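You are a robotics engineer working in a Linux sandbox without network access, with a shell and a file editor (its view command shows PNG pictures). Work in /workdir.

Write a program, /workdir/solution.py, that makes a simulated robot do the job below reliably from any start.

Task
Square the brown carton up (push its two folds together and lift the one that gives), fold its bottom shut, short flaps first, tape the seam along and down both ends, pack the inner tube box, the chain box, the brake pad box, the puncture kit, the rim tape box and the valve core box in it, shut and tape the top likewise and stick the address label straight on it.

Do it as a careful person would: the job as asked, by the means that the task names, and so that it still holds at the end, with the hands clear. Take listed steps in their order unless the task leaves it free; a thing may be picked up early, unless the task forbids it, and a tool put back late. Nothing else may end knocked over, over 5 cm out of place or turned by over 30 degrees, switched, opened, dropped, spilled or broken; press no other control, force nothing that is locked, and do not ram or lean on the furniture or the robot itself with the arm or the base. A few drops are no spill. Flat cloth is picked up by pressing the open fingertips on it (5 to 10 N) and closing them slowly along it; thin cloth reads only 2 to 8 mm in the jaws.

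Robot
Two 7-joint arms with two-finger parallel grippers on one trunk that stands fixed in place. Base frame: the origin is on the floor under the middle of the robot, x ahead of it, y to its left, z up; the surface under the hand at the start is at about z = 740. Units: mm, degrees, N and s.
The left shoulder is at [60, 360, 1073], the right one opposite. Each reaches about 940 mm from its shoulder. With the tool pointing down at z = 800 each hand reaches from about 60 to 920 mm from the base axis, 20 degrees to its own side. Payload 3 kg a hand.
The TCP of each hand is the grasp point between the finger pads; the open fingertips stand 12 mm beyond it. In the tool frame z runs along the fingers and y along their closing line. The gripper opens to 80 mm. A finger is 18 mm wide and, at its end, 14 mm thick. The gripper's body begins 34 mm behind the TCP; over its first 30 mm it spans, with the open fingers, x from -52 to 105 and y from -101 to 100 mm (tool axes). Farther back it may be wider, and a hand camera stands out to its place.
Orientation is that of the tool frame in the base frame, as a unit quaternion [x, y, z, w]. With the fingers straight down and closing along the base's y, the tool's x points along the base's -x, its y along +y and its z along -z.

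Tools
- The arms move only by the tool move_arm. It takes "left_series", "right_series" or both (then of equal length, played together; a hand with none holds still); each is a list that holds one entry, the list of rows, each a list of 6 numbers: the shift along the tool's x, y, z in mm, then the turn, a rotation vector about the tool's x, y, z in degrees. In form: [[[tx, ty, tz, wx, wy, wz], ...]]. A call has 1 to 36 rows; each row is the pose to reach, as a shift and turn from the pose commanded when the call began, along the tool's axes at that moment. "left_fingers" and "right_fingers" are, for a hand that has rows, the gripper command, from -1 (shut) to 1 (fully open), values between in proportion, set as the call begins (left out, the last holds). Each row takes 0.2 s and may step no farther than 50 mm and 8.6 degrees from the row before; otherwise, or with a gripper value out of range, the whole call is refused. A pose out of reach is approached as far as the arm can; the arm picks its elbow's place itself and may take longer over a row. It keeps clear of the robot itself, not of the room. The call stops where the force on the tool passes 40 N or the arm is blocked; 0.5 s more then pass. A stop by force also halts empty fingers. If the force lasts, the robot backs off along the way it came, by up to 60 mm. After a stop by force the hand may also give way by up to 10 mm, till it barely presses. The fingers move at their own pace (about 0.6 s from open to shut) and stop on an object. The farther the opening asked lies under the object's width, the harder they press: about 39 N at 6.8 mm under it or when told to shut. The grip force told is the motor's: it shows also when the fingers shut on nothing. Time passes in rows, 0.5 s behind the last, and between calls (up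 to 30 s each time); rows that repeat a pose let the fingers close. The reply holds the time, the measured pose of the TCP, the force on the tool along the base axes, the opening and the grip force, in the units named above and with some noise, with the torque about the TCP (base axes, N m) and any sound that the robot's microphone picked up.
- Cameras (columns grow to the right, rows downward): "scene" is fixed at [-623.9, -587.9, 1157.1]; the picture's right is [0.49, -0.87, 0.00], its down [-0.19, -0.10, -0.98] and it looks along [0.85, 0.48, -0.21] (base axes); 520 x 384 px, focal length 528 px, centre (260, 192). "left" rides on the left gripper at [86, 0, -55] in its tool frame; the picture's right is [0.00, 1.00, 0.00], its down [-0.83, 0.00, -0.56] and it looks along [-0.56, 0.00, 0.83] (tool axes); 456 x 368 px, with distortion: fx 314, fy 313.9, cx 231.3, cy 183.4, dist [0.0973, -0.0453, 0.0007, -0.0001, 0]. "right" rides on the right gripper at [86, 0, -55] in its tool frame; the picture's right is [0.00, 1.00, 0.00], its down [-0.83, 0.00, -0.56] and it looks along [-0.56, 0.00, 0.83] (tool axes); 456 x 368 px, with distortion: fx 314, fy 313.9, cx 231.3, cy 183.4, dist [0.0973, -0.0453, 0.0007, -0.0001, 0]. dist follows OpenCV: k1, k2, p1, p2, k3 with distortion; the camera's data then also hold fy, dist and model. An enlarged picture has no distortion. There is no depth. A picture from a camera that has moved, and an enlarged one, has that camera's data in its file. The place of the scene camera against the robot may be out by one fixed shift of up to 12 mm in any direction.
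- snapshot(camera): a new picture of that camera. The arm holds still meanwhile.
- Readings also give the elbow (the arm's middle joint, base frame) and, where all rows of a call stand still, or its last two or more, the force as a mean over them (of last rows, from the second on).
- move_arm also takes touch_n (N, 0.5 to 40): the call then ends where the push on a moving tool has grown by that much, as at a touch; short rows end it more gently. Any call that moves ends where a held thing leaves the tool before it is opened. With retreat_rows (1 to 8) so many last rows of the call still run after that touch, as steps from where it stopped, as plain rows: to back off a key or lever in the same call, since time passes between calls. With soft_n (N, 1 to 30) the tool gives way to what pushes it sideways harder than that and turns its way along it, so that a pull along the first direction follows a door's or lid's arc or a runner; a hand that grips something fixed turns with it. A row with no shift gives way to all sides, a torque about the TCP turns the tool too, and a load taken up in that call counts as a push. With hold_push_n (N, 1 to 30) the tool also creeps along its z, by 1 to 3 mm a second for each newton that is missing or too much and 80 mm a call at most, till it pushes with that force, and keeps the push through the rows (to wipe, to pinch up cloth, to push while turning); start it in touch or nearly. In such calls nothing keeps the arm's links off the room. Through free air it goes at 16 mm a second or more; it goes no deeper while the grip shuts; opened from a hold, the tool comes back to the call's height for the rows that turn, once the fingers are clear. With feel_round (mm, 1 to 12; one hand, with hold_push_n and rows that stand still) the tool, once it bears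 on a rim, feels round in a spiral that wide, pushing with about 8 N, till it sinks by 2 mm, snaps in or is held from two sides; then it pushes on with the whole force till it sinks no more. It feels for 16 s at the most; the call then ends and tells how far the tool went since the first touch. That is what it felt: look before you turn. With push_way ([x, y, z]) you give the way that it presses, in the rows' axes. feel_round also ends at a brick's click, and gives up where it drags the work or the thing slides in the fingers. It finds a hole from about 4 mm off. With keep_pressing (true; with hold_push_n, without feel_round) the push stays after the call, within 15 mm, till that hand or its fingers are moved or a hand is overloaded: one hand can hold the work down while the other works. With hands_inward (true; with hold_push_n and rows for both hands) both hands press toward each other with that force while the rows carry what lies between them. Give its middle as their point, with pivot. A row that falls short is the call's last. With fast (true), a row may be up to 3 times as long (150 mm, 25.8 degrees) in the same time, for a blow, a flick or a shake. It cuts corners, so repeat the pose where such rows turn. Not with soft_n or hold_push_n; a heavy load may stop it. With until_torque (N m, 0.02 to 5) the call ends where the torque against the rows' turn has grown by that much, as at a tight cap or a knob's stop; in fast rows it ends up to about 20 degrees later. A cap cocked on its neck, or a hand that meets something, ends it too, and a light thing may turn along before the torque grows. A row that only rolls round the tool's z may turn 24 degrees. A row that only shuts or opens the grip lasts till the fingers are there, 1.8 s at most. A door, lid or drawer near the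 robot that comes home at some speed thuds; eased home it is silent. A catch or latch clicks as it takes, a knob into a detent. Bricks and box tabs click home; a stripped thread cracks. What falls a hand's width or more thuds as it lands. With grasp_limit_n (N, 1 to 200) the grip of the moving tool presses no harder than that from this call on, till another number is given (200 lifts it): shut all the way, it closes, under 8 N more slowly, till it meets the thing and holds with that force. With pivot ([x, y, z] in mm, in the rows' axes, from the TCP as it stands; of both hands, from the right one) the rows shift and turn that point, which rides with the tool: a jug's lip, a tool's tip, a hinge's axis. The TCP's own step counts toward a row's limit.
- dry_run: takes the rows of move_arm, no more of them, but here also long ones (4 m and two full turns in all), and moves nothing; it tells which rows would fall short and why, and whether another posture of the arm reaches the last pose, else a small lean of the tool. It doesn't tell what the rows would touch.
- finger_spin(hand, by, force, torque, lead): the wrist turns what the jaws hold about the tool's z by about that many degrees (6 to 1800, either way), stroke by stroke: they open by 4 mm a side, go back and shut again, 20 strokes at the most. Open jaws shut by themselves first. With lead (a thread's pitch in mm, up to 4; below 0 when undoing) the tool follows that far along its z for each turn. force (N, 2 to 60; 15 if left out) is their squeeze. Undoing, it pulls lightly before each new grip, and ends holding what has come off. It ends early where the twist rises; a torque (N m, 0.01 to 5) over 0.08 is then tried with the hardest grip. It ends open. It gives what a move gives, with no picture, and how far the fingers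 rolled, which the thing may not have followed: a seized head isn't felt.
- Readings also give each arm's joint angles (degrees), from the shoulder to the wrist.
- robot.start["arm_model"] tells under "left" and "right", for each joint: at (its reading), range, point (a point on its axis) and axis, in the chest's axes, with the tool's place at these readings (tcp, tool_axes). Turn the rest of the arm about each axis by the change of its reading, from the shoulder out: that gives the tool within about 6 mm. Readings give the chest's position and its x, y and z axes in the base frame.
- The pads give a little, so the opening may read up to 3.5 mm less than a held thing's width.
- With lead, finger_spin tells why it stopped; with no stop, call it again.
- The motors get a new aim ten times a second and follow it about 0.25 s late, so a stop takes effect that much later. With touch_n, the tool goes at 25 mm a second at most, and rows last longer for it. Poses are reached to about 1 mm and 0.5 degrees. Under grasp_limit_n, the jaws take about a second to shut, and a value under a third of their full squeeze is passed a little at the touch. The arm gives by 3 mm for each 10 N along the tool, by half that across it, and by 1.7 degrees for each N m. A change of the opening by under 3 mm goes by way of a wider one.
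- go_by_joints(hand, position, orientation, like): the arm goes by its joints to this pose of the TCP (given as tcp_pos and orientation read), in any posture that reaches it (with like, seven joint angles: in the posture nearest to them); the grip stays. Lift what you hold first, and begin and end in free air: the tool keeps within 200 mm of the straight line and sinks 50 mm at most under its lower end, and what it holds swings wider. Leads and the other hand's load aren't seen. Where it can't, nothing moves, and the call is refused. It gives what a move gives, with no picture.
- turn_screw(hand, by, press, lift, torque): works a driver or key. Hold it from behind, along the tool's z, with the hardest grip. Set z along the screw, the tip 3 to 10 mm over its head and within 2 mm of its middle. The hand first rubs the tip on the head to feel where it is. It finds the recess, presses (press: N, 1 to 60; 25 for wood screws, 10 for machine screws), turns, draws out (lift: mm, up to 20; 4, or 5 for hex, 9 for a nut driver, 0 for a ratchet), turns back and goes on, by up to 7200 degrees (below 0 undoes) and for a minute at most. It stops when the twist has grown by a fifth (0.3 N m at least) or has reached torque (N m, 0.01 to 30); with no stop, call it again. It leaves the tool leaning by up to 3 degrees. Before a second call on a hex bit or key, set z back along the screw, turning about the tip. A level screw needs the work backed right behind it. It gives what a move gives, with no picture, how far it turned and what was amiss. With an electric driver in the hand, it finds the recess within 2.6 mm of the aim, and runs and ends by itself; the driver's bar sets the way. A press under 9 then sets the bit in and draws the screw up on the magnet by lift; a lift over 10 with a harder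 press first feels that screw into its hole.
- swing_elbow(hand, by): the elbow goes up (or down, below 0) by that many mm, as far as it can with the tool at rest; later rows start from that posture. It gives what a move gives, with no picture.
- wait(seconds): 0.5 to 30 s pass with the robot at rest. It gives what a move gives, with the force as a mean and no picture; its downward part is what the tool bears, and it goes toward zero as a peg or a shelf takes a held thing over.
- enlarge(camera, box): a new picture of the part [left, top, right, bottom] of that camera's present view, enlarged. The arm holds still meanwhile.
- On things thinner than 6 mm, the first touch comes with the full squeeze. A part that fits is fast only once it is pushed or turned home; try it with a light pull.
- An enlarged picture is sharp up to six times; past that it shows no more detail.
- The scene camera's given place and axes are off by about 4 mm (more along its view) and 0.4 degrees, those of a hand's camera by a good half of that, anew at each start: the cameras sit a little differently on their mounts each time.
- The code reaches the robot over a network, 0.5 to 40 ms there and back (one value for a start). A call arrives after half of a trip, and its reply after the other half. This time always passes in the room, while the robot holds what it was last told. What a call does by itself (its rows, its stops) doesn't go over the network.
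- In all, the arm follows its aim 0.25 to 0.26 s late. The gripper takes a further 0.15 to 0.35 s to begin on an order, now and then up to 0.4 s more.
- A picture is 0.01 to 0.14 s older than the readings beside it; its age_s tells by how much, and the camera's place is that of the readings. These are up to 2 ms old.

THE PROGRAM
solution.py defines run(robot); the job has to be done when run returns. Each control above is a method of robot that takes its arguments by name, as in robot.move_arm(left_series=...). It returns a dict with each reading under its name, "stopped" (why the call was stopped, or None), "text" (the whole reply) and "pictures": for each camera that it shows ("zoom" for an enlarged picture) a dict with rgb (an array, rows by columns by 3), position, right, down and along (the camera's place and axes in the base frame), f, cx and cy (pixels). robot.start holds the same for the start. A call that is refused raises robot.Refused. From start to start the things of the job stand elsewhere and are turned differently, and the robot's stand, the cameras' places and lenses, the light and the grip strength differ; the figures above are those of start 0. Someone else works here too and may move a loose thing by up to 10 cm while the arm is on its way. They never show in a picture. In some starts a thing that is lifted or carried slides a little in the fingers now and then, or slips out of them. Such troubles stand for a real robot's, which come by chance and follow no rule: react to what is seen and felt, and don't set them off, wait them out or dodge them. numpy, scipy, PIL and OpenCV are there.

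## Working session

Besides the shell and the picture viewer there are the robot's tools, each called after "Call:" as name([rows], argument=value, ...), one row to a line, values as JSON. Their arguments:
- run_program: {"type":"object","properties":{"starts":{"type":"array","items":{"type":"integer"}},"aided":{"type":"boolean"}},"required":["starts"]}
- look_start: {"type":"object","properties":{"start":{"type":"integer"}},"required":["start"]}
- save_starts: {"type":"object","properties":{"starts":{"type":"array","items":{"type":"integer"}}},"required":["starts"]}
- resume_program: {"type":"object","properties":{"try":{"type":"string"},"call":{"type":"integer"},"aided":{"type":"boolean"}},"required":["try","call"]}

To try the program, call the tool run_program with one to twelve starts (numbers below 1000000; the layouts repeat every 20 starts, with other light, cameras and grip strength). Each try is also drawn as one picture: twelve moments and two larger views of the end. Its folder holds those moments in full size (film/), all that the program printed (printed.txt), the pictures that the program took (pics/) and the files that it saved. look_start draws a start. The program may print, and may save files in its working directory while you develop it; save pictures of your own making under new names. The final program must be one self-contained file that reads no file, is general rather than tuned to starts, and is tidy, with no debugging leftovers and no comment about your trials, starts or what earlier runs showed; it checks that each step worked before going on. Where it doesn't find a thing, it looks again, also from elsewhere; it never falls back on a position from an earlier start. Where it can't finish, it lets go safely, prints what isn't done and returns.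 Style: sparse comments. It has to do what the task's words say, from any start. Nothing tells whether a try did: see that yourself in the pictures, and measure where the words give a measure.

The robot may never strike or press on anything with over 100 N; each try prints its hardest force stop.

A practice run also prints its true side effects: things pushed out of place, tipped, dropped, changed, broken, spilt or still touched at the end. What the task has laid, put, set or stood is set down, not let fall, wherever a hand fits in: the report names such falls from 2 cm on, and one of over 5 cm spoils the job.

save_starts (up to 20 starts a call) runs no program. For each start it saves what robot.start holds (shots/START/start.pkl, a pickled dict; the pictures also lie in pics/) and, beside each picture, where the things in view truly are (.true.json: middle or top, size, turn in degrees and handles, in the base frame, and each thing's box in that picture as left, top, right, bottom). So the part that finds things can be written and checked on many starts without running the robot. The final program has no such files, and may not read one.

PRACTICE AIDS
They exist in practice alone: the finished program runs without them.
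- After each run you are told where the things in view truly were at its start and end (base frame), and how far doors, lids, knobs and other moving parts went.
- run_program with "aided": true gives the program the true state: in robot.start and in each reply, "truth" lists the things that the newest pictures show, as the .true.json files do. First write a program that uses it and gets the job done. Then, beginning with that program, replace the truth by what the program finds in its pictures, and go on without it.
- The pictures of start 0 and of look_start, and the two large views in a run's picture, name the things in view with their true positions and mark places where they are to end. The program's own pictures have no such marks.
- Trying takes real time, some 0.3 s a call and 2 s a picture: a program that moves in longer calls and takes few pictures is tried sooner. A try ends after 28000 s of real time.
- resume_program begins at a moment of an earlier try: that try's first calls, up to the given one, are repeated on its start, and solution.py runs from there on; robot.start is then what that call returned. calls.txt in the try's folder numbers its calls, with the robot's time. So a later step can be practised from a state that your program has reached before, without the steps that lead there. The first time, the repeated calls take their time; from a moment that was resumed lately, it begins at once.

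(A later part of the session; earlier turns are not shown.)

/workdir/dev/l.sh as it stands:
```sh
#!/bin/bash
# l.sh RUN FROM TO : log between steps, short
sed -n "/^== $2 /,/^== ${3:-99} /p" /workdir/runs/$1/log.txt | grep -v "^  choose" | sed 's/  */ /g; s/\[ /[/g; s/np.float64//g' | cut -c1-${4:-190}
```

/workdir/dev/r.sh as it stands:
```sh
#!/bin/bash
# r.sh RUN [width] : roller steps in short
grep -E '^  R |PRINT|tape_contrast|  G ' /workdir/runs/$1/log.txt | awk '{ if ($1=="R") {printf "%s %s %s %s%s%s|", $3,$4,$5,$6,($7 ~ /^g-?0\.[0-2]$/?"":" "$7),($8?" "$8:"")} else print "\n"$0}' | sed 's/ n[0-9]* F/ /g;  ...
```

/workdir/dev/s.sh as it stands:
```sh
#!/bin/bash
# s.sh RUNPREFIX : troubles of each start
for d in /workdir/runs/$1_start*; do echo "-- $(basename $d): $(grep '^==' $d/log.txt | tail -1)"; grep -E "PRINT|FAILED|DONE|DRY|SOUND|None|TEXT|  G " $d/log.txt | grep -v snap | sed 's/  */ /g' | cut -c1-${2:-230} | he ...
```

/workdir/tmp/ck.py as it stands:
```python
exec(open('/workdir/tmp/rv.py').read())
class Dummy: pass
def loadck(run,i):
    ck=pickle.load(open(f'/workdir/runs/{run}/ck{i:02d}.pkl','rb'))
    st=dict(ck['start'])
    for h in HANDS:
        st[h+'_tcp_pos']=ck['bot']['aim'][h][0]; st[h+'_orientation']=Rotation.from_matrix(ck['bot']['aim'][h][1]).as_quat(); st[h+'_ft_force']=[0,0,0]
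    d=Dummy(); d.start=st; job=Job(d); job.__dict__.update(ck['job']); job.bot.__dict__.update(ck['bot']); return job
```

Call:
run_program(starts=[52,53,54,41,43,46,50,55], aided=true)

```text
start 52: the program ran to its end; ended at 836 s after 458 calls; force stops 0; side effects: none; picture: runs/073_start52/film.png
truly, at the start (base frame, mm): inner tube box middle [337.0, 233.0, 761.0], turned -1.0 degrees; brown carton inside top [346.0, 24.0, 818.0], turned -76.0 degrees; chain box middle [337.0, 345.0, 754.0], turned 37.0 degrees; brake pad box middle [599.0, 81.0, 755.0], turned -121.0 degrees; puncture kit middle [481.0, 350.0, 751.0], turned -135.0 degrees; rim tape box middle [460.0, 236.0, 752.0], turned -105.0 degrees; valve core box middle [653.0, 254.0, 752.0], turned 71.0 degrees; address label middle [454.0, -465.0, 815.0], turned -77.0 degrees; sprocket spacer middle [553.0, 455.0, 755.0], turned -90.0 degrees; brown carton back top flap middle [511.0, -90.0, 751.0], turned to 0.0 degrees (shut 90.0, open 0.0); sprocket spacer middle [628.0, 455.0, 755.0], turned -90.0 degrees; twelve-tooth sprocket middle [563.0, 540.0, 756.0], turned -90.0 degrees; leaflet middle [788.0, -58.0, 873.0], turned -91.0 degrees; spacer rest middle [628.0, 498.0, 747.0], turned -90.0 degrees; red tape gun middle [435.0, -288.0, 769.0], turned -1.0 degrees; brown carton right wall middle [433.0, -145.0, 744.0], turned to 2.0 degrees (shut 90.0, open 0.0)
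truly, at the end (base frame, mm): brown carton middle [492.0, -7.0, 792.0], turned -162.0 degrees; address label middle [488.0, 37.0, 845.0], turned -73.0 degrees; brown carton back top flap middle [455.0, 102.0, 843.0], turned to 90.2 degrees (shut 90.0, open 0.0); brown carton front top flap middle [481.0, 29.0, 843.0], turned to 90.2 degrees (shut 90.0, open 0.0); brown carton left top flap middle [538.0, 88.0, 839.0], turned to 89.9 degrees (shut 90.0, open 0.0); brown carton right top flap middle [398.0, 44.0, 839.0], turned to 89.9 degrees (shut 90.0, open 0.0); brown carton back wall middle [443.0, 139.0, 792.0], turned to 90.9 degrees (shut 90.0, open 0.0); brown carton left wall middle [574.0, 100.0, 792.0], turned to 89.1 degrees (shut 90.0, open 0.0); brown carton right wall middle [361.0, 31.0, 792.0], turned to 89.1 degrees (shut 90.0, open 0.0); red tape gun middle [440.0, -293.0, 769.0], turned -2.0 degrees; sprocket spacer middle [553.0, 455.0, 755.0], turned -90.0 degrees; leaflet middle [788.0, -58.0, 873.0], turned -91.0 degrees; sprocket spacer middle [628.0, 455.0, 755.0], turned -90.0 degrees
truly, parts that move: brown carton back top flap turns from 90 (shut) to 0 (open) degrees: 0 at the start, -119.4 to 90.3 on the way, 90.2 at the end; brown carton right wall turns from 90 (shut) to 0 (open) degrees: 2 at the start, 2 to 135 on the way, 89.1 at the end; brown carton right bottom flap turns from 90 (shut) to 0 (open) degrees: -0 at the start, -0 to 163.2 on the way, 89.7 at the end; brown carton back bottom flap turns from 90 (shut) to 0 (open) degrees: 0 at the start, 0 to 90.3 on the way, 90 at the end; brown carton back wall turns from 90 (shut) to 0 (open) degrees: 178 at the start, 45 to 178 on the way, 90.9 at the end; brown carton right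 top flap turns from 90 (shut) to 0 (open) degrees: -0 at the start, -122.8 to 133.9 on the way, 89.9 at the end; brown carton front top flap turns from 90 (shut) to 0 (open) degrees: 0 at the start, -115.9 to 90.3 on the way, 90.2 at the end; brown carton left top flap turns from 90 (shut) to 0 (open) degrees: 0 at the start, -124.2 to 131.1 on the way, 89.9 at the end

start 53: the program ran to its end; ended at 917 s after 519 calls; force stops 0; side effects: none; picture: runs/073_start53/film.png
truly, at the start (base frame, mm): brown carton middle [525.0, 167.0, 742.0], turned -70.0 degrees; inner tube box middle [465.0, 456.0, 761.0], turned 90.0 degrees; brown carton inside top [483.0, 152.0, 818.0], turned -70.0 degrees; chain box middle [368.0, 450.0, 754.0], turned 26.0 degrees; brake pad box middle [662.0, 454.0, 755.0], turned 1.0 degrees; puncture kit middle [693.0, 346.0, 751.0], turned -44.0 degrees; rim tape box middle [501.0, 345.0, 752.0], turned -154.0 degrees; valve core box middle [562.0, 467.0, 752.0], turned 43.0 degrees; address label middle [435.0, -353.0, 815.0], turned -100.0 degrees; sprocket spacer middle [603.0, 555.0, 755.0], turned -90.0 degrees; twelve-tooth sprocket middle [613.0, 640.0, 756.0], turned -90.0 degrees; brown carton back bottom flap middle [494.0, -4.0, 751.0], turned to 0.0 degrees (shut 90.0, open 0.0); brown carton front bottom flap middle [442.0, 137.0, 742.0], turned to 0.0 degrees (shut 90.0, open 0.0); brown carton left bottom flap middle [433.0, 171.0, 748.0], turned to 0.0 degrees (shut 90.0, open 0.0); sprocket spacer middle [678.0, 555.0, 755.0], turned -90.0 degrees; brown carton right bottom flap middle [509.0, -36.0, 744.0], turned to -0.0 degrees (shut 90.0, open 0.0)
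truly, at the end (base frame, mm): brown carton middle [515.0, 106.0, 792.0], turned -162.0 degrees; address label middle [504.0, 145.0, 845.0], turned -72.0 degrees; brown carton back top flap middle [479.0, 216.0, 843.0], turned to 90.2 degrees (shut 90.0, open 0.0); brown carton front top flap middle [504.0, 143.0, 843.0], turned to 90.2 degrees (shut 90.0, open 0.0); brown carton left top flap middle [562.0, 201.0, 839.0], turned to 89.9 degrees (shut 90.0, open 0.0); brown carton right top flap middle [421.0, 157.0, 839.0], turned to 89.9 degrees (shut 90.0, open 0.0); brown carton back wall middle [468.0, 252.0, 792.0], turned to 90.7 degrees (shut 90.0, open 0.0); brown carton left wall middle [598.0, 213.0, 792.0], turned to 89.3 degrees (shut 90.0, open 0.0); brown carton right wall middle [385.0, 146.0, 792.0], turned to 89.3 degrees (shut 90.0, open 0.0); red tape gun middle [556.0, -197.0, 769.0], turned 1.0 degrees; sprocket spacer middle [603.0, 555.0, 755.0], turned -90.0 degrees
truly, parts that move: brown carton back bottom flap turns from 90 (shut) to 0 (open) degrees: 0 at the start, 0 to 90.2 on the way, 90 at the end; brown carton front bottom flap turns from 90 (shut) to 0 (open) degrees: 0 at the start, 0 to 90.3 on the way, 90 at the end; brown carton left bottom flap turns from 90 (shut) to 0 (open) degrees: 0 at the start, 0 to 163.6 on the way, 89.7 at the end; brown carton right bottom flap turns from 90 (shut) to 0 (open) degrees: -0 at the start, -0 to 163.5 on the way, 89.7 at the end; brown carton left wall turns from 90 (shut) to 0 (open) degrees: 2 at the start, 2 to 134.4 on the way, 89.3 at the end; brown carton left top flap turns from 90 (shut) to 0 (open) degrees: 0 at the start, -126 to 133 on the way, 89.9 at the end; brown carton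 front top flap turns from 90 (shut) to 0 (open) degrees: 0 at the start, -116.5 to 90.5 on the way, 90.2 at the end; brown carton back wall turns from 90 (shut) to 0 (open) degrees: 178 at the start, 45.6 to 178 on the way, 90.7 at the end
tape the top: the roller does not follow the carton

start 54: the program ran to its end; ended at 847 s after 456 calls; force stops 0; side effects: none; picture: runs/073_start54/film.png
truly, at the start (base frame, mm): brown carton middle [424.0, -19.0, 742.0], turned -77.0 degrees; inner tube box middle [407.0, 175.0, 761.0], turned -11.0 degrees; brown carton inside top [381.0, -29.0, 818.0], turned -77.0 degrees; chain box middle [387.0, 321.0, 754.0], turned 130.0 degrees; brake pad box middle [624.0, 62.0, 755.0], turned 67.0 degrees; puncture kit middle [565.0, 217.0, 751.0], turned -171.0 degrees; rim tape box middle [662.0, 173.0, 752.0], turned 118.0 degrees; valve core box middle [661.0, 323.0, 752.0], turned -150.0 degrees; address label middle [473.0, -501.0, 815.0], turned -103.0 degrees; brown carton back top flap middle [544.0, -145.0, 751.0], turned to 0.0 degrees (shut 90.0, open 0.0); red tape gun middle [518.0, -327.0, 769.0], turned 10.0 degrees; brown carton back wall middle [458.0, -165.0, 751.0], turned to 178.0 degrees (shut 90.0, open 0.0); brown carton right wall middle [465.0, -199.0, 744.0], turned to 2.0 degrees (shut 90.0, open 0.0); sprocket spacer middle [603.0, 405.0, 755.0], turned -90.0 degrees; brown carton front top flap middle [511.0, 1.0, 742.0], turned to 0.0 degrees (shut 90.0, open 0.0); brown carton right bottom flap middle [383.0, -218.0, 744.0], turned to -0.0 degrees (shut 90.0, open 0.0)
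truly, at the end (base frame, mm): brown carton middle [515.0, -30.0, 792.0], turned -163.0 degrees; address label middle [502.0, 10.0, 845.0], turned -74.0 degrees; brown carton front top flap middle [504.0, 7.0, 843.0], turned to 90.2 degrees (shut 90.0, open 0.0); brown carton back top flap middle [479.0, 80.0, 843.0], turned to 90.2 degrees (shut 90.0, open 0.0); brown carton right top flap middle [421.0, 22.0, 839.0], turned to 89.9 degrees (shut 90.0, open 0.0); brown carton left top flap middle [562.0, 64.0, 839.0], turned to 89.9 degrees (shut 90.0, open 0.0); brown carton back wall middle [468.0, 116.0, 792.0], turned to 91.0 degrees (shut 90.0, open 0.0); brown carton right wall middle [384.0, 11.0, 792.0], turned to 89.0 degrees (shut 90.0, open 0.0); brown carton left wall middle [598.0, 76.0, 792.0], turned to 89.0 degrees (shut 90.0, open 0.0); red tape gun middle [517.0, -331.0, 769.0], turned 6.0 degrees; sprocket spacer middle [603.0, 405.0, 755.0], turned -90.0 degrees; sprocket spacer middle [678.0, 405.0, 755.0], turned -90.0 degrees
truly, parts that move: brown carton back top flap turns from 90 (shut) to 0 (open) degrees: 0 at the start, -114.5 to 90.3 on the way, 90.2 at the end; brown carton back wall turns from 90 (shut) to 0 (open) degrees: 178 at the start, 45.8 to 178 on the way, 91 at the end; brown carton right wall turns from 90 (shut) to 0 (open) degrees: 2 at the start, 2 to 134.2 on the way, 89 at the end; brown carton front top flap turns from 90 (shut) to 0 (open) degrees: 0 at the start, -118 to 90.6 on the way, 90.2 at the end; brown carton right bottom flap turns from 90 (shut) to 0 (open) degrees: -0 at the start, -0 to 163.2 on the way, 89.7 at the end; brown carton back bottom flap turns from 90 (shut) to 0 (open) degrees: 0 at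 the start, 0 to 90.3 on the way, 90 at the end; brown carton left top flap turns from 90 (shut) to 0 (open) degrees: 0 at the start, -119 to 131.5 on the way, 89.9 at the end; brown carton left wall turns from 90 (shut) to 0 (open) degrees: 2 at the start, 2 to 134.2 on the way, 89 at the end

start 41: the program ran to its end; ended at 842 s after 462 calls; force stops 0; side effects: none; picture: runs/073_start41/film.png
truly, at the start (base frame, mm): brown carton middle [501.0, -10.0, 742.0], turned -74.0 degrees; inner tube box middle [402.0, 183.0, 761.0], turned 5.0 degrees; brown carton inside top [458.0, -22.0, 818.0], turned -74.0 degrees; chain box middle [365.0, 294.0, 754.0], turned 157.0 degrees; brake pad box middle [528.0, 175.0, 755.0], turned -5.0 degrees; puncture kit middle [512.0, 277.0, 751.0], turned -67.0 degrees; rim tape box middle [669.0, 108.0, 752.0], turned -6.0 degrees; valve core box middle [762.0, 182.0, 752.0], turned -117.0 degrees; address label middle [470.0, -504.0, 815.0], turned -99.0 degrees; brown carton back wall middle [542.0, -154.0, 751.0], turned to 178.0 degrees (shut 90.0, open 0.0); brown carton back bottom flap middle [456.0, -179.0, 751.0], turned to 0.0 degrees (shut 90.0, open 0.0); red tape gun middle [546.0, -327.0, 769.0], turned 2.0 degrees; brown carton back top flap middle [627.0, -130.0, 751.0], turned to 0.0 degrees (shut 90.0, open 0.0); sprocket spacer middle [603.0, 405.0, 755.0], turned -90.0 degrees; sprocket spacer middle [678.0, 405.0, 755.0], turned -90.0 degrees; brown carton front bottom flap middle [415.0, -35.0, 742.0], turned to 0.0 degrees (shut 90.0, open 0.0)
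truly, at the end (base frame, mm): brown carton middle [516.0, -49.0, 792.0], turned -163.0 degrees; address label middle [503.0, -10.0, 845.0], turned -71.0 degrees; brown carton back top flap middle [479.0, 61.0, 843.0], turned to 90.2 degrees (shut 90.0, open 0.0); brown carton front top flap middle [505.0, -12.0, 843.0], turned to 90.2 degrees (shut 90.0, open 0.0); brown carton left top flap middle [563.0, 45.0, 839.0], turned to 89.9 degrees (shut 90.0, open 0.0); brown carton right top flap middle [422.0, 3.0, 839.0], turned to 89.9 degrees (shut 90.0, open 0.0); brown carton back wall middle [468.0, 97.0, 792.0], turned to 91.1 degrees (shut 90.0, open 0.0); brown carton left wall middle [599.0, 57.0, 792.0], turned to 88.9 degrees (shut 90.0, open 0.0); brown carton right wall middle [385.0, -8.0, 792.0], turned to 88.9 degrees (shut 90.0, open 0.0); red tape gun middle [552.0, -325.0, 769.0], turned 1.0 degrees; sprocket spacer middle [603.0, 405.0, 755.0], turned -90.0 degrees
truly, parts that move: brown carton back wall turns from 90 (shut) to 0 (open) degrees: 178 at the start, 46 to 178 on the way, 91.1 at the end; brown carton back bottom flap turns from 90 (shut) to 0 (open) degrees: 0 at the start, 0 to 90.2 on the way, 90 at the end; brown carton back top flap turns from 90 (shut) to 0 (open) degrees: 0 at the start, -115.9 to 90.3 on the way, 90.2 at the end; brown carton front bottom flap turns from 90 (shut) to 0 (open) degrees: 0 at the start, 0 to 90.3 on the way, 90 at the end; brown carton left top flap turns from 90 (shut) to 0 (open) degrees: 0 at the start, -127.5 to 132 on the way, 89.9 at the end; brown carton left wall turns from 90 (shut) to 0 (open) degrees: 2 at the start, 2 to 134 on the way, 88.9 at the end; brown carton front top flap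 turns from 90 (shut) to 0 (open) degrees: 0 at the start, -117.3 to 90.5 on the way, 90.2 at the end; brown carton left bottom flap turns from 90 (shut) to 0 (open) degrees: 0 at the start, 0 to 163.9 on the way, 89.7 at the end
fold the short top flaps: the short flaps do not stay down

start 43: the program ran to its end; ended at 1016 s after 568 calls; force stops 3, the hardest at 48 N; side effects: none; picture: runs/073_start43/film.png
truly, at the start (base frame, mm): inner tube box middle [482.0, 362.0, 761.0], turned 3.0 degrees; brown carton inside top [432.0, 196.0, 818.0], turned -87.0 degrees; chain box middle [464.0, 495.0, 754.0], turned 89.0 degrees; brake pad box middle [741.0, 302.0, 755.0], turned -36.0 degrees; puncture kit middle [718.0, 463.0, 751.0], turned 20.0 degrees; rim tape box middle [586.0, 461.0, 752.0], turned 33.0 degrees; valve core box middle [612.0, 376.0, 752.0], turned 157.0 degrees; address label middle [470.0, -314.0, 815.0], turned -80.0 degrees; brown carton back bottom flap middle [395.0, 44.0, 751.0], turned to 0.0 degrees (shut 90.0, open 0.0); brown carton back wall middle [484.0, 48.0, 751.0], turned to 178.0 degrees (shut 90.0, open 0.0); sprocket spacer middle [653.0, 605.0, 755.0], turned -90.0 degrees; brown carton front bottom flap middle [388.0, 193.0, 742.0], turned to 0.0 degrees (shut 90.0, open 0.0); brown carton back top flap middle [573.0, 52.0, 751.0], turned to 0.0 degrees (shut 90.0, open 0.0); brown carton left bottom flap middle [390.0, 229.0, 748.0], turned to 0.0 degrees (shut 90.0, open 0.0); brown carton left wall middle [475.0, 233.0, 748.0], turned to 2.0 degrees (shut 90.0, open 0.0); twelve-tooth sprocket middle [663.0, 690.0, 756.0], turned -90.0 degrees
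truly, at the end (base frame, mm): brown carton middle [514.0, 106.0, 792.0], turned -163.0 degrees; address label middle [512.0, 147.0, 845.0], turned -73.0 degrees; brown carton back top flap middle [478.0, 216.0, 843.0], turned to 90.1 degrees (shut 90.0, open 0.0); brown carton front top flap middle [503.0, 142.0, 843.0], turned to 90.2 degrees (shut 90.0, open 0.0); brown carton left top flap middle [561.0, 200.0, 839.0], turned to 89.9 degrees (shut 90.0, open 0.0); brown carton right top flap middle [420.0, 158.0, 839.0], turned to 89.9 degrees (shut 90.0, open 0.0); brown carton back wall middle [467.0, 252.0, 792.0], turned to 91.3 degrees (shut 90.0, open 0.0); brown carton left wall middle [597.0, 212.0, 792.0], turned to 88.7 degrees (shut 90.0, open 0.0); brown carton right wall middle [383.0, 147.0, 792.0], turned to 88.7 degrees (shut 90.0, open 0.0); red tape gun middle [586.0, -155.0, 769.0], turned -12.0 degrees
truly, parts that move: brown carton back bottom flap turns from 90 (shut) to 0 (open) degrees: 0 at the start, 0 to 90.3 on the way, 90 at the end; brown carton back wall turns from 90 (shut) to 0 (open) degrees: 178 at the start, 45.7 to 178 on the way, 91.3 at the end; brown carton front bottom flap turns from 90 (shut) to 0 (open) degrees: 0 at the start, 0 to 90.3 on the way, 90 at the end; brown carton back top flap turns from 90 (shut) to 0 (open) degrees: 0 at the start, -116.4 to 90.3 on the way, 90.1 at the end; brown carton left bottom flap turns from 90 (shut) to 0 (open) degrees: 0 at the start, 0 to 162.9 on the way, 89.7 at the end; brown carton left wall turns from 90 (shut) to 0 (open) degrees: 2 at the start, 2 to 134.3 on the way, 88.7 at the end; brown carton left top flap turns from 90 (shut) to 0 (open) degrees: 0 at the start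, -122.5 to 132.3 on the way, 89.9 at the end; brown carton front top flap turns from 90 (shut) to 0 (open) degrees: 0 at the start, -118.8 to 90.4 on the way, 90.2 at the end
tape the top: stopped in row 15 (right hand): the held thing left the tool; the commanded pose is now the measured one
tape the top: stopped in row 7 (left hand): the force on the tool passed its limit at 40 N (the readings are from after the stop); the commanded pose is now the measured one
tape the top: stopped in row 19 (left hand): the force on the tool passed its limit at 48 N (the readings are from after the stop); the commanded pose is now the measured one
press the label down: stopped in row 8 (left hand): the force on the tool passed its limit at 40 N (the readings are from after the stop); the commanded pose is now the measured one

start 46: the program ran to its end; ended at 847 s after 470 calls; force stops 0; side effects: none; picture: runs/073_start46/film.png
truly, at the start (base frame, mm): brown carton middle [523.0, 50.0, 742.0], turned -90.0 degrees; inner tube box middle [485.0, 224.0, 761.0], turned -27.0 degrees; brown carton inside top [478.0, 50.0, 818.0], turned -90.0 degrees; chain box middle [431.0, 352.0, 754.0], turned 154.0 degrees; brake pad box middle [736.0, 32.0, 755.0], turned -70.0 degrees; puncture kit middle [566.0, 339.0, 751.0], turned -139.0 degrees; rim tape box middle [756.0, 309.0, 752.0], turned 124.0 degrees; valve core box middle [705.0, 174.0, 752.0], turned -65.0 degrees; address label middle [523.0, -460.0, 815.0], turned -90.0 degrees; brown carton back top flap middle [612.0, -100.0, 751.0], turned to 0.0 degrees (shut 90.0, open 0.0); leaflet middle [887.0, -25.0, 873.0], turned -90.0 degrees; brown carton back wall middle [523.0, -100.0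, 751.0], turned to 178.0 degrees (shut 90.0, open 0.0); red tape gun middle [552.0, -305.0, 769.0], turned 0.0 degrees; brown carton front top flap middle [612.0, 50.0, 742.0], turned to 0.0 degrees (shut 90.0, open 0.0); brown carton left top flap middle [608.0, 85.0, 748.0], turned to 0.0 degrees (shut 90.0, open 0.0); brown carton back bottom flap middle [434.0, -100.0, 751.0], turned to 0.0 degrees (shut 90.0, open 0.0)
truly, at the end (base frame, mm): brown carton middle [541.0, 16.0, 792.0], turned -162.0 degrees; address label middle [529.0, 59.0, 845.0], turned -73.0 degrees; brown carton front top flap middle [529.0, 52.0, 843.0], turned to 90.2 degrees (shut 90.0, open 0.0); brown carton back top flap middle [505.0, 126.0, 843.0], turned to 90.1 degrees (shut 90.0, open 0.0); brown carton right top flap middle [447.0, 67.0, 839.0], turned to 89.9 degrees (shut 90.0, open 0.0); brown carton left top flap middle [587.0, 111.0, 839.0], turned to 89.9 degrees (shut 90.0, open 0.0); brown carton back wall middle [493.0, 162.0, 792.0], turned to 90.7 degrees (shut 90.0, open 0.0); brown carton right wall middle [410.0, 55.0, 792.0], turned to 89.3 degrees (shut 90.0, open 0.0); brown carton left wall middle [624.0, 123.0, 792.0], turned to 89.3 degrees (shut 90.0, open 0.0); red tape gun middle [559.0, -305.0, 769.0], turned -8.0 degrees; sprocket spacer middle [653.0, 455.0, 755.0], turned -90.0 degrees
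truly, parts that move: brown carton back top flap turns from 90 (shut) to 0 (open) degrees: 0 at the start, -114.5 to 90.3 on the way, 90.1 at the end; brown carton back wall turns from 90 (shut) to 0 (open) degrees: 178 at the start, 45.3 to 178 on the way, 90.7 at the end; brown carton front top flap turns from 90 (shut) to 0 (open) degrees: 0 at the start, -120.3 to 90.5 on the way, 90.2 at the end; brown carton left top flap turns from 90 (shut) to 0 (open) degrees: 0 at the start, -122.7 to 131.8 on the way, 89.9 at the end; brown carton back bottom flap turns from 90 (shut) to 0 (open) degrees: 0 at the start, 0 to 90.2 on the way, 90 at the end; brown carton right bottom flap turns from 90 (shut) to 0 (open) degrees: -0 at the start, -0 to 162 on the way, 89.7 at the end; brown carton right wall turns from 90 (shut) to 0 (open) degrees: 2 at the start, 2 to 91.5 on the way, 89.3 at the end; brown carton right top flap turns from 90 (shut) to 0 (open) degrees: -0 at the start, -124.8 to 131.8 on the way, 89.9 at the end

start 50: the program ran to its end; ended at 813 s after 454 calls; force stops 0; side effects: none; picture: runs/073_start50/film.png
truly, at the start (base frame, mm): brown carton middle [517.0, 92.0, 742.0], turned -87.0 degrees; inner tube box middle [454.0, 287.0, 761.0], turned 22.0 degrees; brown carton inside top [473.0, 89.0, 818.0], turned -87.0 degrees; chain box middle [464.0, 405.0, 754.0], turned 116.0 degrees; brake pad box middle [618.0, 280.0, 755.0], turned -121.0 degrees; puncture kit middle [743.0, 306.0, 751.0], turned 57.0 degrees; rim tape box middle [691.0, 190.0, 752.0], turned -67.0 degrees; valve core box middle [562.0, 428.0, 752.0], turned 51.0 degrees; address label middle [471.0, -412.0, 815.0], turned -84.0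 degrees; brown carton back top flap middle [614.0, -53.0, 751.0], turned to 0.0 degrees (shut 90.0, open 0.0); red tape gun middle [570.0, -232.0, 769.0], turned -10.0 degrees; sprocket spacer middle [653.0, 505.0, 755.0], turned -90.0 degrees; brown carton back wall middle [526.0, -58.0, 751.0], turned to 178.0 degrees (shut 90.0, open 0.0); twelve-tooth sprocket middle [663.0, 590.0, 756.0], turned -90.0 degrees; brown carton right bottom flap middle [443.0, -98.0, 744.0], turned to -0.0 degrees (shut 90.0, open 0.0); brown carton back bottom flap middle [437.0, -63.0, 751.0], turned to 0.0 degrees (shut 90.0, open 0.0)
truly, at the end (base frame, mm): brown carton middle [540.0, 34.0, 792.0], turned -162.0 degrees; address label middle [532.0, 82.0, 845.0], turned -72.0 degrees; brown carton front top flap middle [529.0, 71.0, 843.0], turned to 90.3 degrees (shut 90.0, open 0.0); brown carton back top flap middle [504.0, 144.0, 843.0], turned to 90.2 degrees (shut 90.0, open 0.0); brown carton right top flap middle [446.0, 85.0, 839.0], turned to 89.9 degrees (shut 90.0, open 0.0); brown carton left top flap middle [587.0, 130.0, 839.0], turned to 89.9 degrees (shut 90.0, open 0.0); brown carton back wall middle [493.0, 180.0, 792.0], turned to 90.3 degrees (shut 90.0, open 0.0); brown carton right wall middle [410.0, 73.0, 792.0], turned to 89.7 degrees (shut 90.0, open 0.0); brown carton left wall middle [623.0, 142.0, 792.0], turned to 89.7 degrees (shut 90.0, open 0.0); red tape gun middle [572.0, -244.0, 769.0], turned -11.0 degrees; sprocket spacer middle [653.0, 505.0, 755.0], turned -90.0 degrees
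truly, parts that move: brown carton back top flap turns from 90 (shut) to 0 (open) degrees: 0 at the start, -116.7 to 90.3 on the way, 90.2 at the end; brown carton back wall turns from 90 (shut) to 0 (open) degrees: 178 at the start, 46 to 178 on the way, 90.3 at the end; brown carton right bottom flap turns from 90 (shut) to 0 (open) degrees: -0 at the start, -0 to 160.5 on the way, 89.7 at the end; brown carton back bottom flap turns from 90 (shut) to 0 (open) degrees: 0 at the start, 0 to 90.3 on the way, 90 at the end; brown carton left bottom flap turns from 90 (shut) to 0 (open) degrees: 0 at the start, 0 to 161.6 on the way, 89.7 at the end; brown carton left top flap turns from 90 (shut) to 0 (open) degrees: 0 at the start, -120.5 to 129.1 on the way, 89.9 at the end; brown carton left wall turns from 90 (shut) to 0 (open) degrees: 2 at the start, 2 to 134 on the way, 89.7 at the end; brown carton right wall turns from 90 (shut) to 0 (open) degrees: 2 at the start, 2 to 134 on the way, 89.7 at the end

start 55: the program ran to its end; ended at 829 s after 454 calls; force stops 0; side effects: none; picture: runs/073_start55/film.png
truly, at the start (base frame, mm): brown carton middle [425.0, 29.0, 742.0], turned -78.0 degrees; inner tube box middle [499.0, 229.0, 761.0], turned -161.0 degrees; brown carton inside top [381.0, 19.0, 818.0], turned -78.0 degrees; chain box middle [469.0, 378.0, 754.0], turned 1.0 degrees; brake pad box middle [693.0, 265.0, 755.0], turned 96.0 degrees; puncture kit middle [678.0, -1.0, 751.0], turned -36.0 degrees; rim tape box middle [673.0, 110.0, 752.0], turned 51.0 degrees; valve core box middle [617.0, 313.0, 752.0], turned 108.0 degrees; address label middle [402.0, -470.0, 815.0], turned -79.0 degrees; brown carton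 back top flap middle [543.0, -99.0, 751.0], turned to 0.0 degrees (shut 90.0, open 0.0); brown carton back wall middle [456.0, -118.0, 751.0], turned to 178.0 degrees (shut 90.0, open 0.0); leaflet middle [881.0, -40.0, 873.0], turned -76.0 degrees; red tape gun middle [473.0, -293.0, 769.0], turned 4.0 degrees; brown carton left top flap middle [501.0, 81.0, 748.0], turned to 0.0 degrees (shut 90.0, open 0.0); sprocket spacer middle [603.0, 455.0, 755.0], turned -90.0 degrees; brown carton left wall middle [418.0, 63.0, 748.0], turned to 2.0 degrees (shut 90.0, open 0.0)
truly, at the end (base frame, mm): brown carton middle [512.0, 17.0, 792.0], turned -162.0 degrees; address label middle [505.0, 61.0, 845.0], turned -72.0 degrees; brown carton back top flap middle [475.0, 126.0, 843.0], turned to 90.1 degrees (shut 90.0, open 0.0); brown carton front top flap middle [500.0, 53.0, 843.0], turned to 90.2 degrees (shut 90.0, open 0.0); brown carton left top flap middle [558.0, 112.0, 839.0], turned to 89.9 degrees (shut 90.0, open 0.0); brown carton right top flap middle [417.0, 68.0, 839.0], turned to 89.9 degrees (shut 90.0, open 0.0); brown carton back wall middle [463.0, 163.0, 792.0], turned to 90.6 degrees (shut 90.0, open 0.0); brown carton left wall middle [594.0, 124.0, 792.0], turned to 89.4 degrees (shut 90.0, open 0.0); brown carton right wall middle [381.0, 56.0, 792.0], turned to 89.4 degrees (shut 90.0, open 0.0); red tape gun middle [473.0, -303.0, 769.0], turned 4.0 degrees; sprocket spacer middle [603.0, 455.0, 755.0], turned -90.0 degrees; sprocket spacer middle [678.0, 455.0, 755.0], turned -90.0 degrees
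truly, parts that move: brown carton back top flap turns from 90 (shut) to 0 (open) degrees: 0 at the start, -118.4 to 90.3 on the way, 90.1 at the end; brown carton back wall turns from 90 (shut) to 0 (open) degrees: 178 at the start, 45.8 to 178 on the way, 90.6 at the end; brown carton left top flap turns from 90 (shut) to 0 (open) degrees: 0 at the start, -125.9 to 131.9 on the way, 89.9 at the end; brown carton left wall turns from 90 (shut) to 0 (open) degrees: 2 at the start, 2 to 134.2 on the way, 89.4 at the end; brown carton right bottom flap turns from 90 (shut) to 0 (open) degrees: -0 at the start, -0 to 159.9 on the way, 89.7 at the end; brown carton back bottom flap turns from 90 (shut) to 0 (open) degrees: 0 at the start, 0 to 90 on the way, 90 at the end; brown carton right top flap turns from 90 (shut) to 0 (open) degrees: -0 at the start, -125 to 130.8 on the way, 89.9 at the end; brown carton right wall turns from 90 (shut) to 0 (open) degrees: 2 at the start, 2 to 90.4 on the way, 89.4 at the end
```

```bash
cd /workdir; dev/s.sh 073 200; grep -h tape_contrast runs/073*/log.txt | awk '{printf "%s ", $3}'; tail -5 tmp/h3.txt | cut -c1-250
```

```text
-- 073_start41: == 21 press the label down (call 445, 815s)
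 G droop 1.1 90 grip 27.5 [ 57. 0.5 -15.8]
PRINT fold the short top flaps: the short flaps do not stay down
 G droop 0.6 90 grip 28.0 [ 60.9 0.3 -21. ]
DONE 459 840.8
-- 073_start43: == 21 press the label down (call 535, 963s)
 G droop 0.9 89 grip 30.9 [ 60.2 -1.5 -20.2]
PRINT tape the top: stopped in row 15 (right hand): the held thing left the tool; the commanded pose is now the measured one
 G droop 1.1 90 grip 30.4 [ 61.8 -2.8 -22.7]
PRINT tape the top: stopped in row 7 (left hand): the force on the tool passed its limit at 40 N (the readings are from after the stop); the commanded pose is now the measured one
PRINT tape the top: stopped in row 19 (left hand): the force on the tool passed its limit at 48 N (the readings are from after the stop); the commanded pose is now the measured one
 G droop 2.6 92 grip 30.6 [ 61.3 -3.1 -22.2]
PRINT press the label down: stopped in row 8 (left hand): the force on the tool passed its limit at 40 N (the readings are from after the stop); the commanded pose is now the measured one
DONE 565 1014.4
-- 073_start46: == 21 press the label down (call 452, 820s)
 G droop 0.9 89 grip 20.5 [ 56.7 -3.2 -15.9]
 229 find_box rim tape box None 0.2s
 233 find_box rim tape box None 0.1s
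 259 find_box brake pad box None 0.1s
 264 find_box brake pad box None 0.2s
 277 find_box inner tube box None 0.1s
 281 find_box inner tube box None 0.2s
 G droop 3.1 92 grip 20.9 [ 57.2 -2.1 -17.2]
DONE 467 846.0
-- 073_start50: == 21 press the label down (call 435, 785s)
 G droop -0.3 89 grip 36.2 [ 59.3 -2.3 -18.3]
 213 find_box puncture kit None 0.2s
 217 find_box puncture kit None 0.2s
 G droop -0.4 89 grip 36.9 [ 58.5 -2.2 -17.2]
DONE 451 811.9
-- 073_start52: == 21 press the label down (call 439, 808s)
 G droop 0.8 90 grip 22.8 [ 60.8 -1.4 -21.3]
 G droop 0.2 90 grip 22.6 [ 61.4 -1.7 -22.2]
DONE 455 834.9
-- 073_start53: == 21 press the label down (call 501, 888s)
 G droop 5.3 94 grip 20.3 [ 58.2 -2.3 -17.6]
 G droop 3.4 92 grip 20.7 [ 56.7 -2.6 -16.6]
PRINT tape the top: the roller does not follow the carton
 G droop 2.4 91 grip 20.3 [ 59.1 -2.4 -19.4]
DONE 516 915.7
-- 073_start54: == 21 press the label down (call 438, 820s)
 G droop 0.1 89 grip 27.0 [ 57.2 1. -16.1]
 G droop 0.0 90 grip 26.9 [ 56.2 0.8 -15.4]
DONE 453 846.2
-- 073_start55: == 21 press the label down (call 435, 800s)
 G droop 0.4 89 grip 32.9 [ 58.8 -4.7 -17.2]
 255 find_box brake pad box None 0.1s
 G droop 0.5 89 grip 33.9 [ 58.9 -4.9 -18. ]
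DONE 451 827.6
0.21 0.24 0.36 -0.01 -0.01 0.43 0.27 0.24 0.38 0.33 0.23 0.35 0.31 0.33 0.28 0.28 0.26 0.21     6 hh 3 tape/lay_ta; 12 llim7 0 pack/travel; 17 rlim1 4 to_sta/travel; 19 hh 3 tape/lay_ta GO 8l 8l
L18 flat[604 204  11] edge 394 drag[ -4 -11 -12]:6(2s) 1[573,94,-1]:1 2[542,88,72]:0 4[542,66,18]:3 7[542,66,78]:0 7[498,66,102]:8 17[520,132,18]:7 rows 2419 50s
    6 hh 3 tape/lay_ta; 19 hh 3 tape/lay_ta GO 2r
L19 flat[465  -9  16] edge 294 drag[-7 -3  6]:8(5s) 1[472,-113,-5]:2 2[490,-88,96]:0 4[468,44,36]:12 7[490,22,78]:0 7[424,-132,90]:10(7s) 17[490,44,18]:17 rows 2415 56s
    6 hh 3 tape/lay_ta; 17 rq6 -0 to_sta/bear; 17 rlim1 0 to_sta/travel; 19 hh 3 tape/lay_ta; 19 rlim4 5 tape/go GO 6r 17r 19r 19r
```

```bash
cd /workdir; dev/r.sh 073_start53 2000; cat tmp/t2.py
```

```text
  G droop 5.3 94 grip 20.3 [ 58.2  -2.3 -17.6]
150,30 -0.1,-0.0|142,-43 -0.1,0.3|131,-43 -0.1,0.0|128,-43 -0.1,-0.5|125,-43 0.1,0.2|122,-43 2.3,0.6|119,-43 3.3,-0.0|117,-43 4.0,0.3 g0.3 ~|116,-34 3.8,-0.1 g0.4 ~|115,-25 3.8,-0.1 g0.4|114,-16 4.0,-0.9 g0.5 ~|114,-7 4.2,0.2 g0.5|113,-3 4.6,0.2 g0.5|112,1 4.5,-0.0 g0.5|111,5 3.6,2.4 g0.5 ~|109,8 2.6,3.8 g0.5|105,10 4.8,2.4 g0.5|103,13 3.3,3.8 g0.5|100,16 0.3,0.2|96,15 0.0,1.5|87,13 0.8,6.9 ~|78,12 1.2,8.0|69,12 0.8,8.1 ~|40,12 1.0,8.2 ~|0,12 t10 0.8,9.0 ~|-35,13 t25 0.4,7.1 ~|-65,12 t42 -0.3,3.8 ~|-90,10 -0.0,5.7 ~|-95,10 -0.5,6.2 g0.3|-100,9 0.5,5.5 g0.3 ~|-105,10 -0.4,5.4 g0.3|-110,9 0.1,6.3 g0.3|-115,9 -1.8,7.4 g0.3|-120,9 -0.7,0.7|-123,4 -4.6,7.5|-127,2 -0.6,0.5|-137,-2 0.5,-0.4|-137,-22 -0.2,0.1|-128,-22 -1.2,-0.5 ~|-125,-22 -4.0,1.3 g0.5|-124,-22 -3.2,0.3 g0.5|-123,-22 -4.0,1.3 g0.7|-123,-30 -3.7,0.9 g0.6|-123,-38 -3.7,0.9 g0.7 ~|-123,-46 -2.7,0.7 g0.7|-123,-54 -1.4,-0.1 g0.7|-120,-62 -3.7,0.6 g1.2|-123,-62 t48 0.1,0.0 g1.2|-120,-62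 t44 -3.9,3.2 g1.2|-122,-62 t40 -5.4,5.2 g1.2|-125,-62 t36 -6.7,9.5 g1.2|-127,-62 t32 -5.1,9.4 g2.0|-133,-62 t28 -5.0,10.3 g2.0|-139,-62 t24 -2.7,7.6 g2.0|-145,-62 t20 -2.7,10.1 g2.1|-170,-62 t20 0.1,0.4 g2.1|-165,83 t20 -0.1,0.2 g1.8 SNAP|
  162 tape_contrast 0.31
  G droop 3.4 92 grip 20.7 [ 56.7  -2.6 -16.6]
150,30 0.4,1.0|142,-43 0.1,0.7|131,-43 -0.2,-0.7|128,-43 -0.0,0.1|125,-43 0.0,0.4|122,-43 2.0,-0.1|119,-43 3.5,0.5|117,-43 3.6,0.6|115,-43 3.5,0.7 g0.3|113,-43 3.7,0.3 g0.4|112,-43 3.8,0.8 g0.5|111,-43 4.0,0.5 g0.6|110,-43 3.4,-0.6 g0.6|110,-43 3.5,-0.2 g0.9|111,-43 2.9,-0.5 g0.9|112,-43 2.5,0.5 g0.9|113,-43 1.5,-0.3 g0.9|110,-43 3.6,0.9 g0.9|111,-43 2.9,0.6 g0.9|112,-43 2.6,0.4 g0.9|113,-43 1.6,0.3 g0.9|110,-43 3.2,-0.8 g0.9|111,-43 2.5,1.0 g0.9|
PRINT tape the top: the roller does not follow the carton
  G droop 2.4 91 grip 20.3 [ 59.1  -2.4 -19.4]
150,30 0.1,0.1|142,-43 -0.0,-0.2|131,-43 0.1,-0.0|128,-43 0.1,0.3|125,-43 0.9,-0.0|122,-43 2.9,0.6|119,-43 3.3,0.3 g0.3|117,-43 4.1,0.6 g0.5 ~|117,-34 4.1,0.4 g0.5|116,-25 3.8,0.8 g0.5 ~|115,-16 3.8,0.4 g0.6|115,-7 3.8,0.2 g0.6 ~|114,-3 4.3,-0.5 g0.7|114,1 4.1,-0.5 g0.7|114,5 4.2,1.1 g0.7|112,9 3.8,2.9 g0.7 ~|109,11 2.8,4.0 g0.7|106,13 4.5,2.4 g0.7|104,17 2.9,4.1 g0.7|101,19 -0.2,3.1|97,19 0.1,2.4|88,17 0.6,6.6 ~|79,17 1.0,8.0|40,17 1.1,8.7 ~|0,17 t10 0.9,8.3 ~|-35,17 t25 0.4,6.4 ~|-65,16 t42 0.4,2.7 ~|-90,13 -0.6,6.5 ~|-95,14 -0.3,5.2|-100,13 -0.0,6.3 ~|-105,13 0.3,6.0|-110,13 0.8,4.3|-115,13 -0.8,5.9|-120,12 -2.8,3.6|-123,8 -1.9,0.9|-124,3 -2.0,-0.2|-134,2 0.6,-0.2|-134,-18 -0.5,0.5|-125,-18 -3.3,1.1|-123,-18 -3.5,0.9 ~|-122,-18 -4.2,1.3 g0.5|-121,-18 -4.7,1.5 g0.6|-120,-26 -3.1,1.3 g0.9|-121,-34 -2.4,0.2 g0.9|-122,-42 -0.2,-0.6 g0.9|-119,-50 -4.2,1.4 g0.8 SNAP~|-120,-58 -2.9,0.5 g0.8|-120,-58 t48 0.2,-0.1 g0.8|-117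,-58 t44 -5.9,5.8 g0.8|-118,-58 t40 -6.2,8.2 g1.4|-121,-58 t36 -6.0,8.7 g1.8|-127,-58 t32 -4.1,6.3 g1.8|-132,-58 t28 -3.7,7.4 g1.8|-138,-58 t24 -2.9,7.7 g1.8|-143,-58 t20 -2.1,10.3 g2.0|-168,-58 t20 0.0,-0.4 g2.0|-165,83 t20 0.0,0.6 g2.0 SNAP|
  479 tape_contrast 0.33
exec(open('/workdir/tmp/ck.py').read())
import glob,sys
rows=[]
for f in sorted(sum([glob.glob(f'/workdir/runs/{r}*/v*_ends.pkl') for r in sys.argv[1:]],[])):
    vs=views(f); c,rim=pickle.load(open(f.replace('ends','endspose'),'rb'))
    p=find_carton(vs,rim,place_of(c),vec(90,90,90,90)); 
    print(f[14:],place_of(c),p)
    c=spot(*p[:3]); sh=p[3]
    s=np.arange(-213,214.); y=np.arange(-78,79.)
    S,Yy=np.meshgrid(s,y)
    P=np.dstack([np.clip(S,-113.5,113.5)+Yy*sin(sh),Yy,rim+3.5*(abs(S)<110)-np.maximum(abs(S)-113.5,0)])
    ims=[]
    for v in vs:
        uv=v.project(apply(c,P)); im=sample(v.rgb,uv).copy()
        for d in (10,20,30,40,50,60):
            for sg in (1,-1): im[:6+6*(d==50),int(213+sg*(113.5+d))]=(255,0,255)
        b=sample(v.blue-v.red,uv); ims+= [im,np.repeat(np.clip((b+1.5)*200,0,255).astype(np.uint8)[...,None],3,2)]
    rows.append(np.hstack(ims))
cv2.imwrite('/workdir/tmp/m.png',np.vstack(rows)[:,:,::-1])
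```

View /workdir/runs/073_start43/film.png

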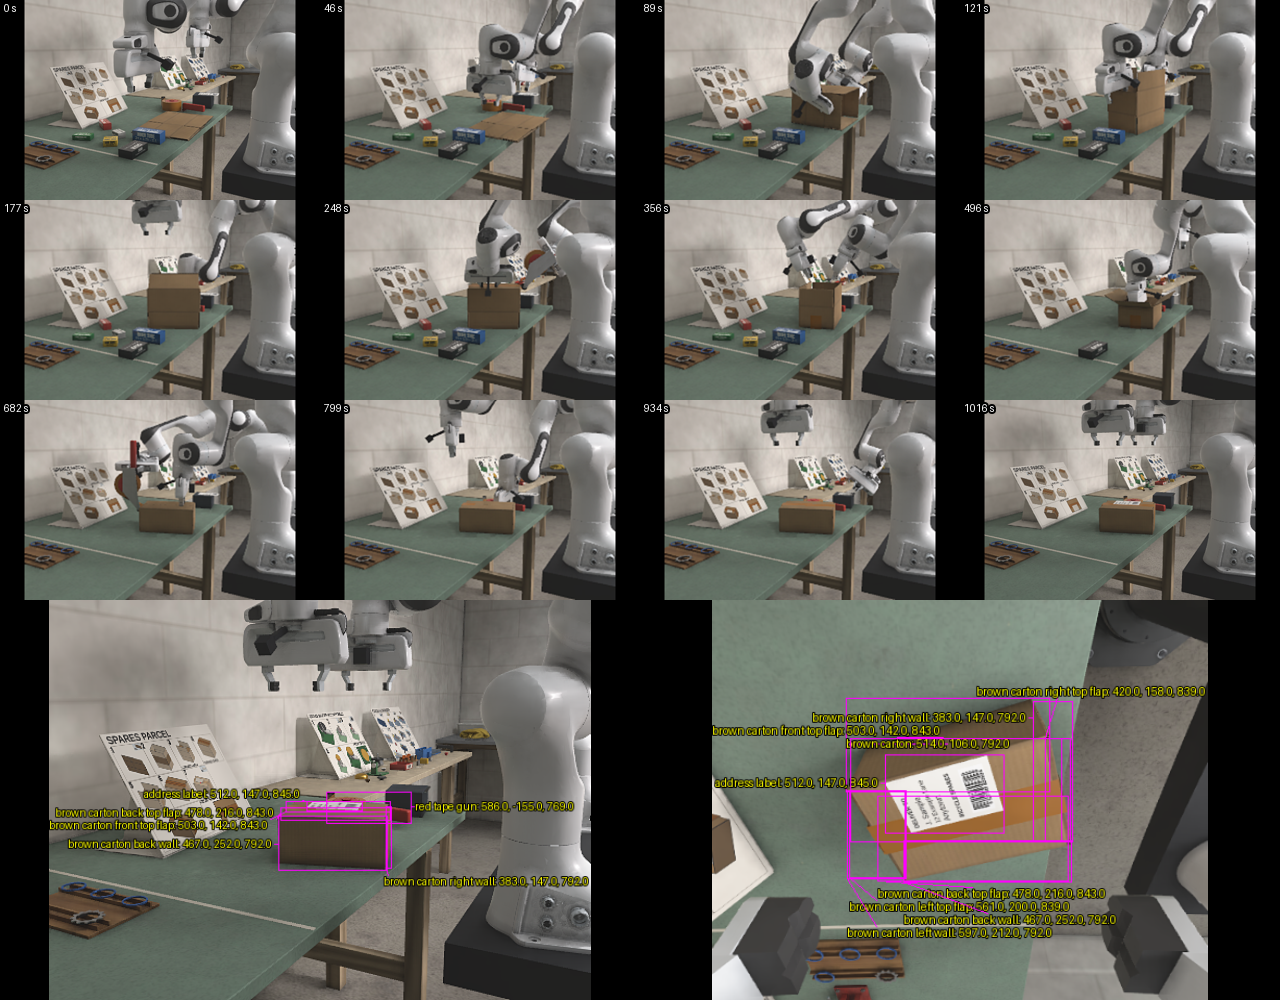

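```bash
cd /workdir; dev/l.sh 073_start43 19 20 260 | grep -v "^ R " | grep -n -B7 -A3 "passed its limit at 4" | grep -v PRINT | cut -c1-270 | head -50; echo; dev/l.sh 073_start43 21 99 260 | head -20
```

```text
58- 374 move 689s r [630 217 1025] F[2.1 0.2 0.7] g22 T[-5 3 -17] 
59- 375 move 690s r [626 215 1026] F[0.9 0.4 1.3] g22 T[1 6 10] 
60- 376 move 691s r [622 214 1026] F[0.2 0.7 -0.1] g22 T[0 11 21] 
61- 377 move 692s r [613 212 1026] F[1.5 0.9 2.9] g22 T[2 7 18] 
62- 378 move 693s r [605 210 1026] F[1.2 1.2 5.5] g22 T[2 11 18] 
63- 379 move 694s r [596 207 1026] F[0.3 0.7 4. ] g22 T[2 3 17] 
64- 380 move 698s l [493 245 899] F[-0.3 0.3 -0.3] g29 [33, 2, -26, 150, 82, 42, -137] 
65: 381 move 700s l [492 245 860] F[-0.4 1.7 1.4] g50 [32, 9, -26, 148, 89, 44, -145] r [596 207 1026] F[-0.1 0.1 -1.3] g22 T[1 0 19] [18, 44, 23, 83, 80, 61, 58] stopped in row 7 (left hand): the force on the tool passed its limit at 40 N (the readings are from 
67- 382 move 702s r [595 207 1145] F[-0.1 0.4 -4.2] g22 T[3 3 8] 
68- 382 SOUND ['heard: snap']
69- 383 move 704s l [489 258 986] F[0. 0.4 -0.4] g50 
--
88- 403 find_gun [709.8 -208. -8.8] err [-3.1 0.9] 0.2 0.2s
89- 404 move 740s r [540 -148 814] F[0.1 -0.2 0. ] g50 
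90- 405 move 743s r [539 -149 771] F[-0.1 0.1 -0.6] g50 
91- 406 move 744s r [539 -149 771] F[-0.6 0. 1.2] g30 
92- 407 move 745s r [552 -152 772] F[0.1 -0.1 -0.4] g30 
93- 408 move 748s r [553 -150 774] F[0.6 1.3 4.5] g24 T[-29 1 4] 
94- 410 move 752s r [552 -151 1072] F[-0.6 0.2 -4. ] g22 T[5 8 5] [1, 32, 24, 76, 2, 120, 30] 
95: 411 move 757s l [631 263 1066] F[0.2 0. 0.2] g80 [18, 8, -10, 109, 6, 67, -136] r [674 158 1073] F[-1.8 1.7 -3.3] g22 T[2 -3 10] [9, 55, 31, 62, 61, 72, 67] stopped in row 19 (left hand): the force on the tool passed its limit at 48 N (the readings are from a
97- 412 move 758s r [674 156 1131] F[-2.4 -3.4 -35.6] g23 T[30 -33 58] 
98- 413 move 759s l [635 265 1096] F[1.8 4.3 16.9] g80 
99- 414 move 762s l [492 338 1141] F[0.7 -1. 0.5] g80 [12, -21, -8, 130, -4, 74, -84] 

== 21 press the label down (call 535, 963s)
 536 move 969s l [494 340 1088] F[-0.4 0.5 -0.9] g80 [14, -21, -11, 138, -3, 62, -85] r [491 10 1085] F[-0.2 0.5 0.9] g80 [-1, 3, 42, 114, 0, 62, -49] 
 537 go_b 971s r [493 12 1086] F[-0.3 1.5 -0.3] g80 [37, 2, 4, 114, 2, 63, -50] 
 539 find_label [513.7 142.9 17.3] err [1.7 -4.1] 0.3 0.2s
 540 move 976s l [545 155 959] F[0. -0.6 0. ] g10 [23, 5, 0, 130, 0, 44, -50] r [432 -399 1081] F[0. -0.1 -0.1] g9 [8, -32, -13, 148, -8, 64, 1] 
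 541 move 978s l [546 155 901] F[-0.3 -0.4 -0.3] g10 r [431 -401 1081] F[-0.6 0.2 0.2] g9 
 542 move 980s l [546 155 857] F[-1.3 0.6 9.2] g10 
 543 move 981s l [547 156 869] F[0.1 -1. -0.1] g10 
 544 move 983s l [511 143 857] F[-4.5 2.3 11.8] g10 
 545 move 984s l [512 144 868] F[0.7 -0.1 0.1] g10 
 546 move 986s l [479 134 858] F[-0.8 0.4 1.7] g10 [25, 11, 3, 142, -1, 27, -44] r [431 -401 1081] F[0.1 -0.1 0.1] g9 [8, -32, -13, 148, -8, 64, 0] stopped in row 8 (left hand): the force on the tool passed its limit at 40 N (the readings are from after the st
PRINT press the label down: stopped in row 8 (left hand): the force on the tool passed its limit at 40 N (the readings are from after the stop); the commanded pose is now the measured one
 547 move 986s r [432 -400 1102] F[0.3 -0.4 0.4] g9 
 548 move 988s l [479 135 987] F[0.4 0.9 0. ] g10 
 549 move 994s l [494 337 1103] F[-0.4 -0.4 0.1] g80 [16, -22, -12, 136, -3, 65, -84] r [496 11 1106] F[1. 0.3 0.1] g80 [38, 2, 2, 111, 1, 66, -50] 
 551 find_carton [492.3 175.9 17.2 -1.3 89.9 90. 80.9 100.4] err [0.1 -3.5] 0.2 | C[514.0, 106.0, 792.0] y-163.0 t90 btf=90.2 bw=91.3 ftf=90.2 ltf=89.9 lw=88.7 rtf=89.9 rw=88.7 0.8s
 552 move 996s l [491 342 1087] F[-0.9 0.4 -0.1] g80 r [491 11 1086] F[0.9 0.5 0.3] g80 
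 554 find_label [513.8 142.8 17. ] err [1.8 -4.2] -0.0 0.2s
 555 move 1001s l [549 155 957] F[0.3 0.2 0.2] g10 [24, 6, -2, 130, 0, 45, -50] r [427 -398 1077] F[0. 0.6 -0.3] g10 [8, -33, -13, 149, -7, 64, 0] 
 556 move 1002s l [549 156 900] F[-0.2 -0.3 1. ] g10 r [427 -398 1077] F[-0.6 -1. 0.6] g10 
```

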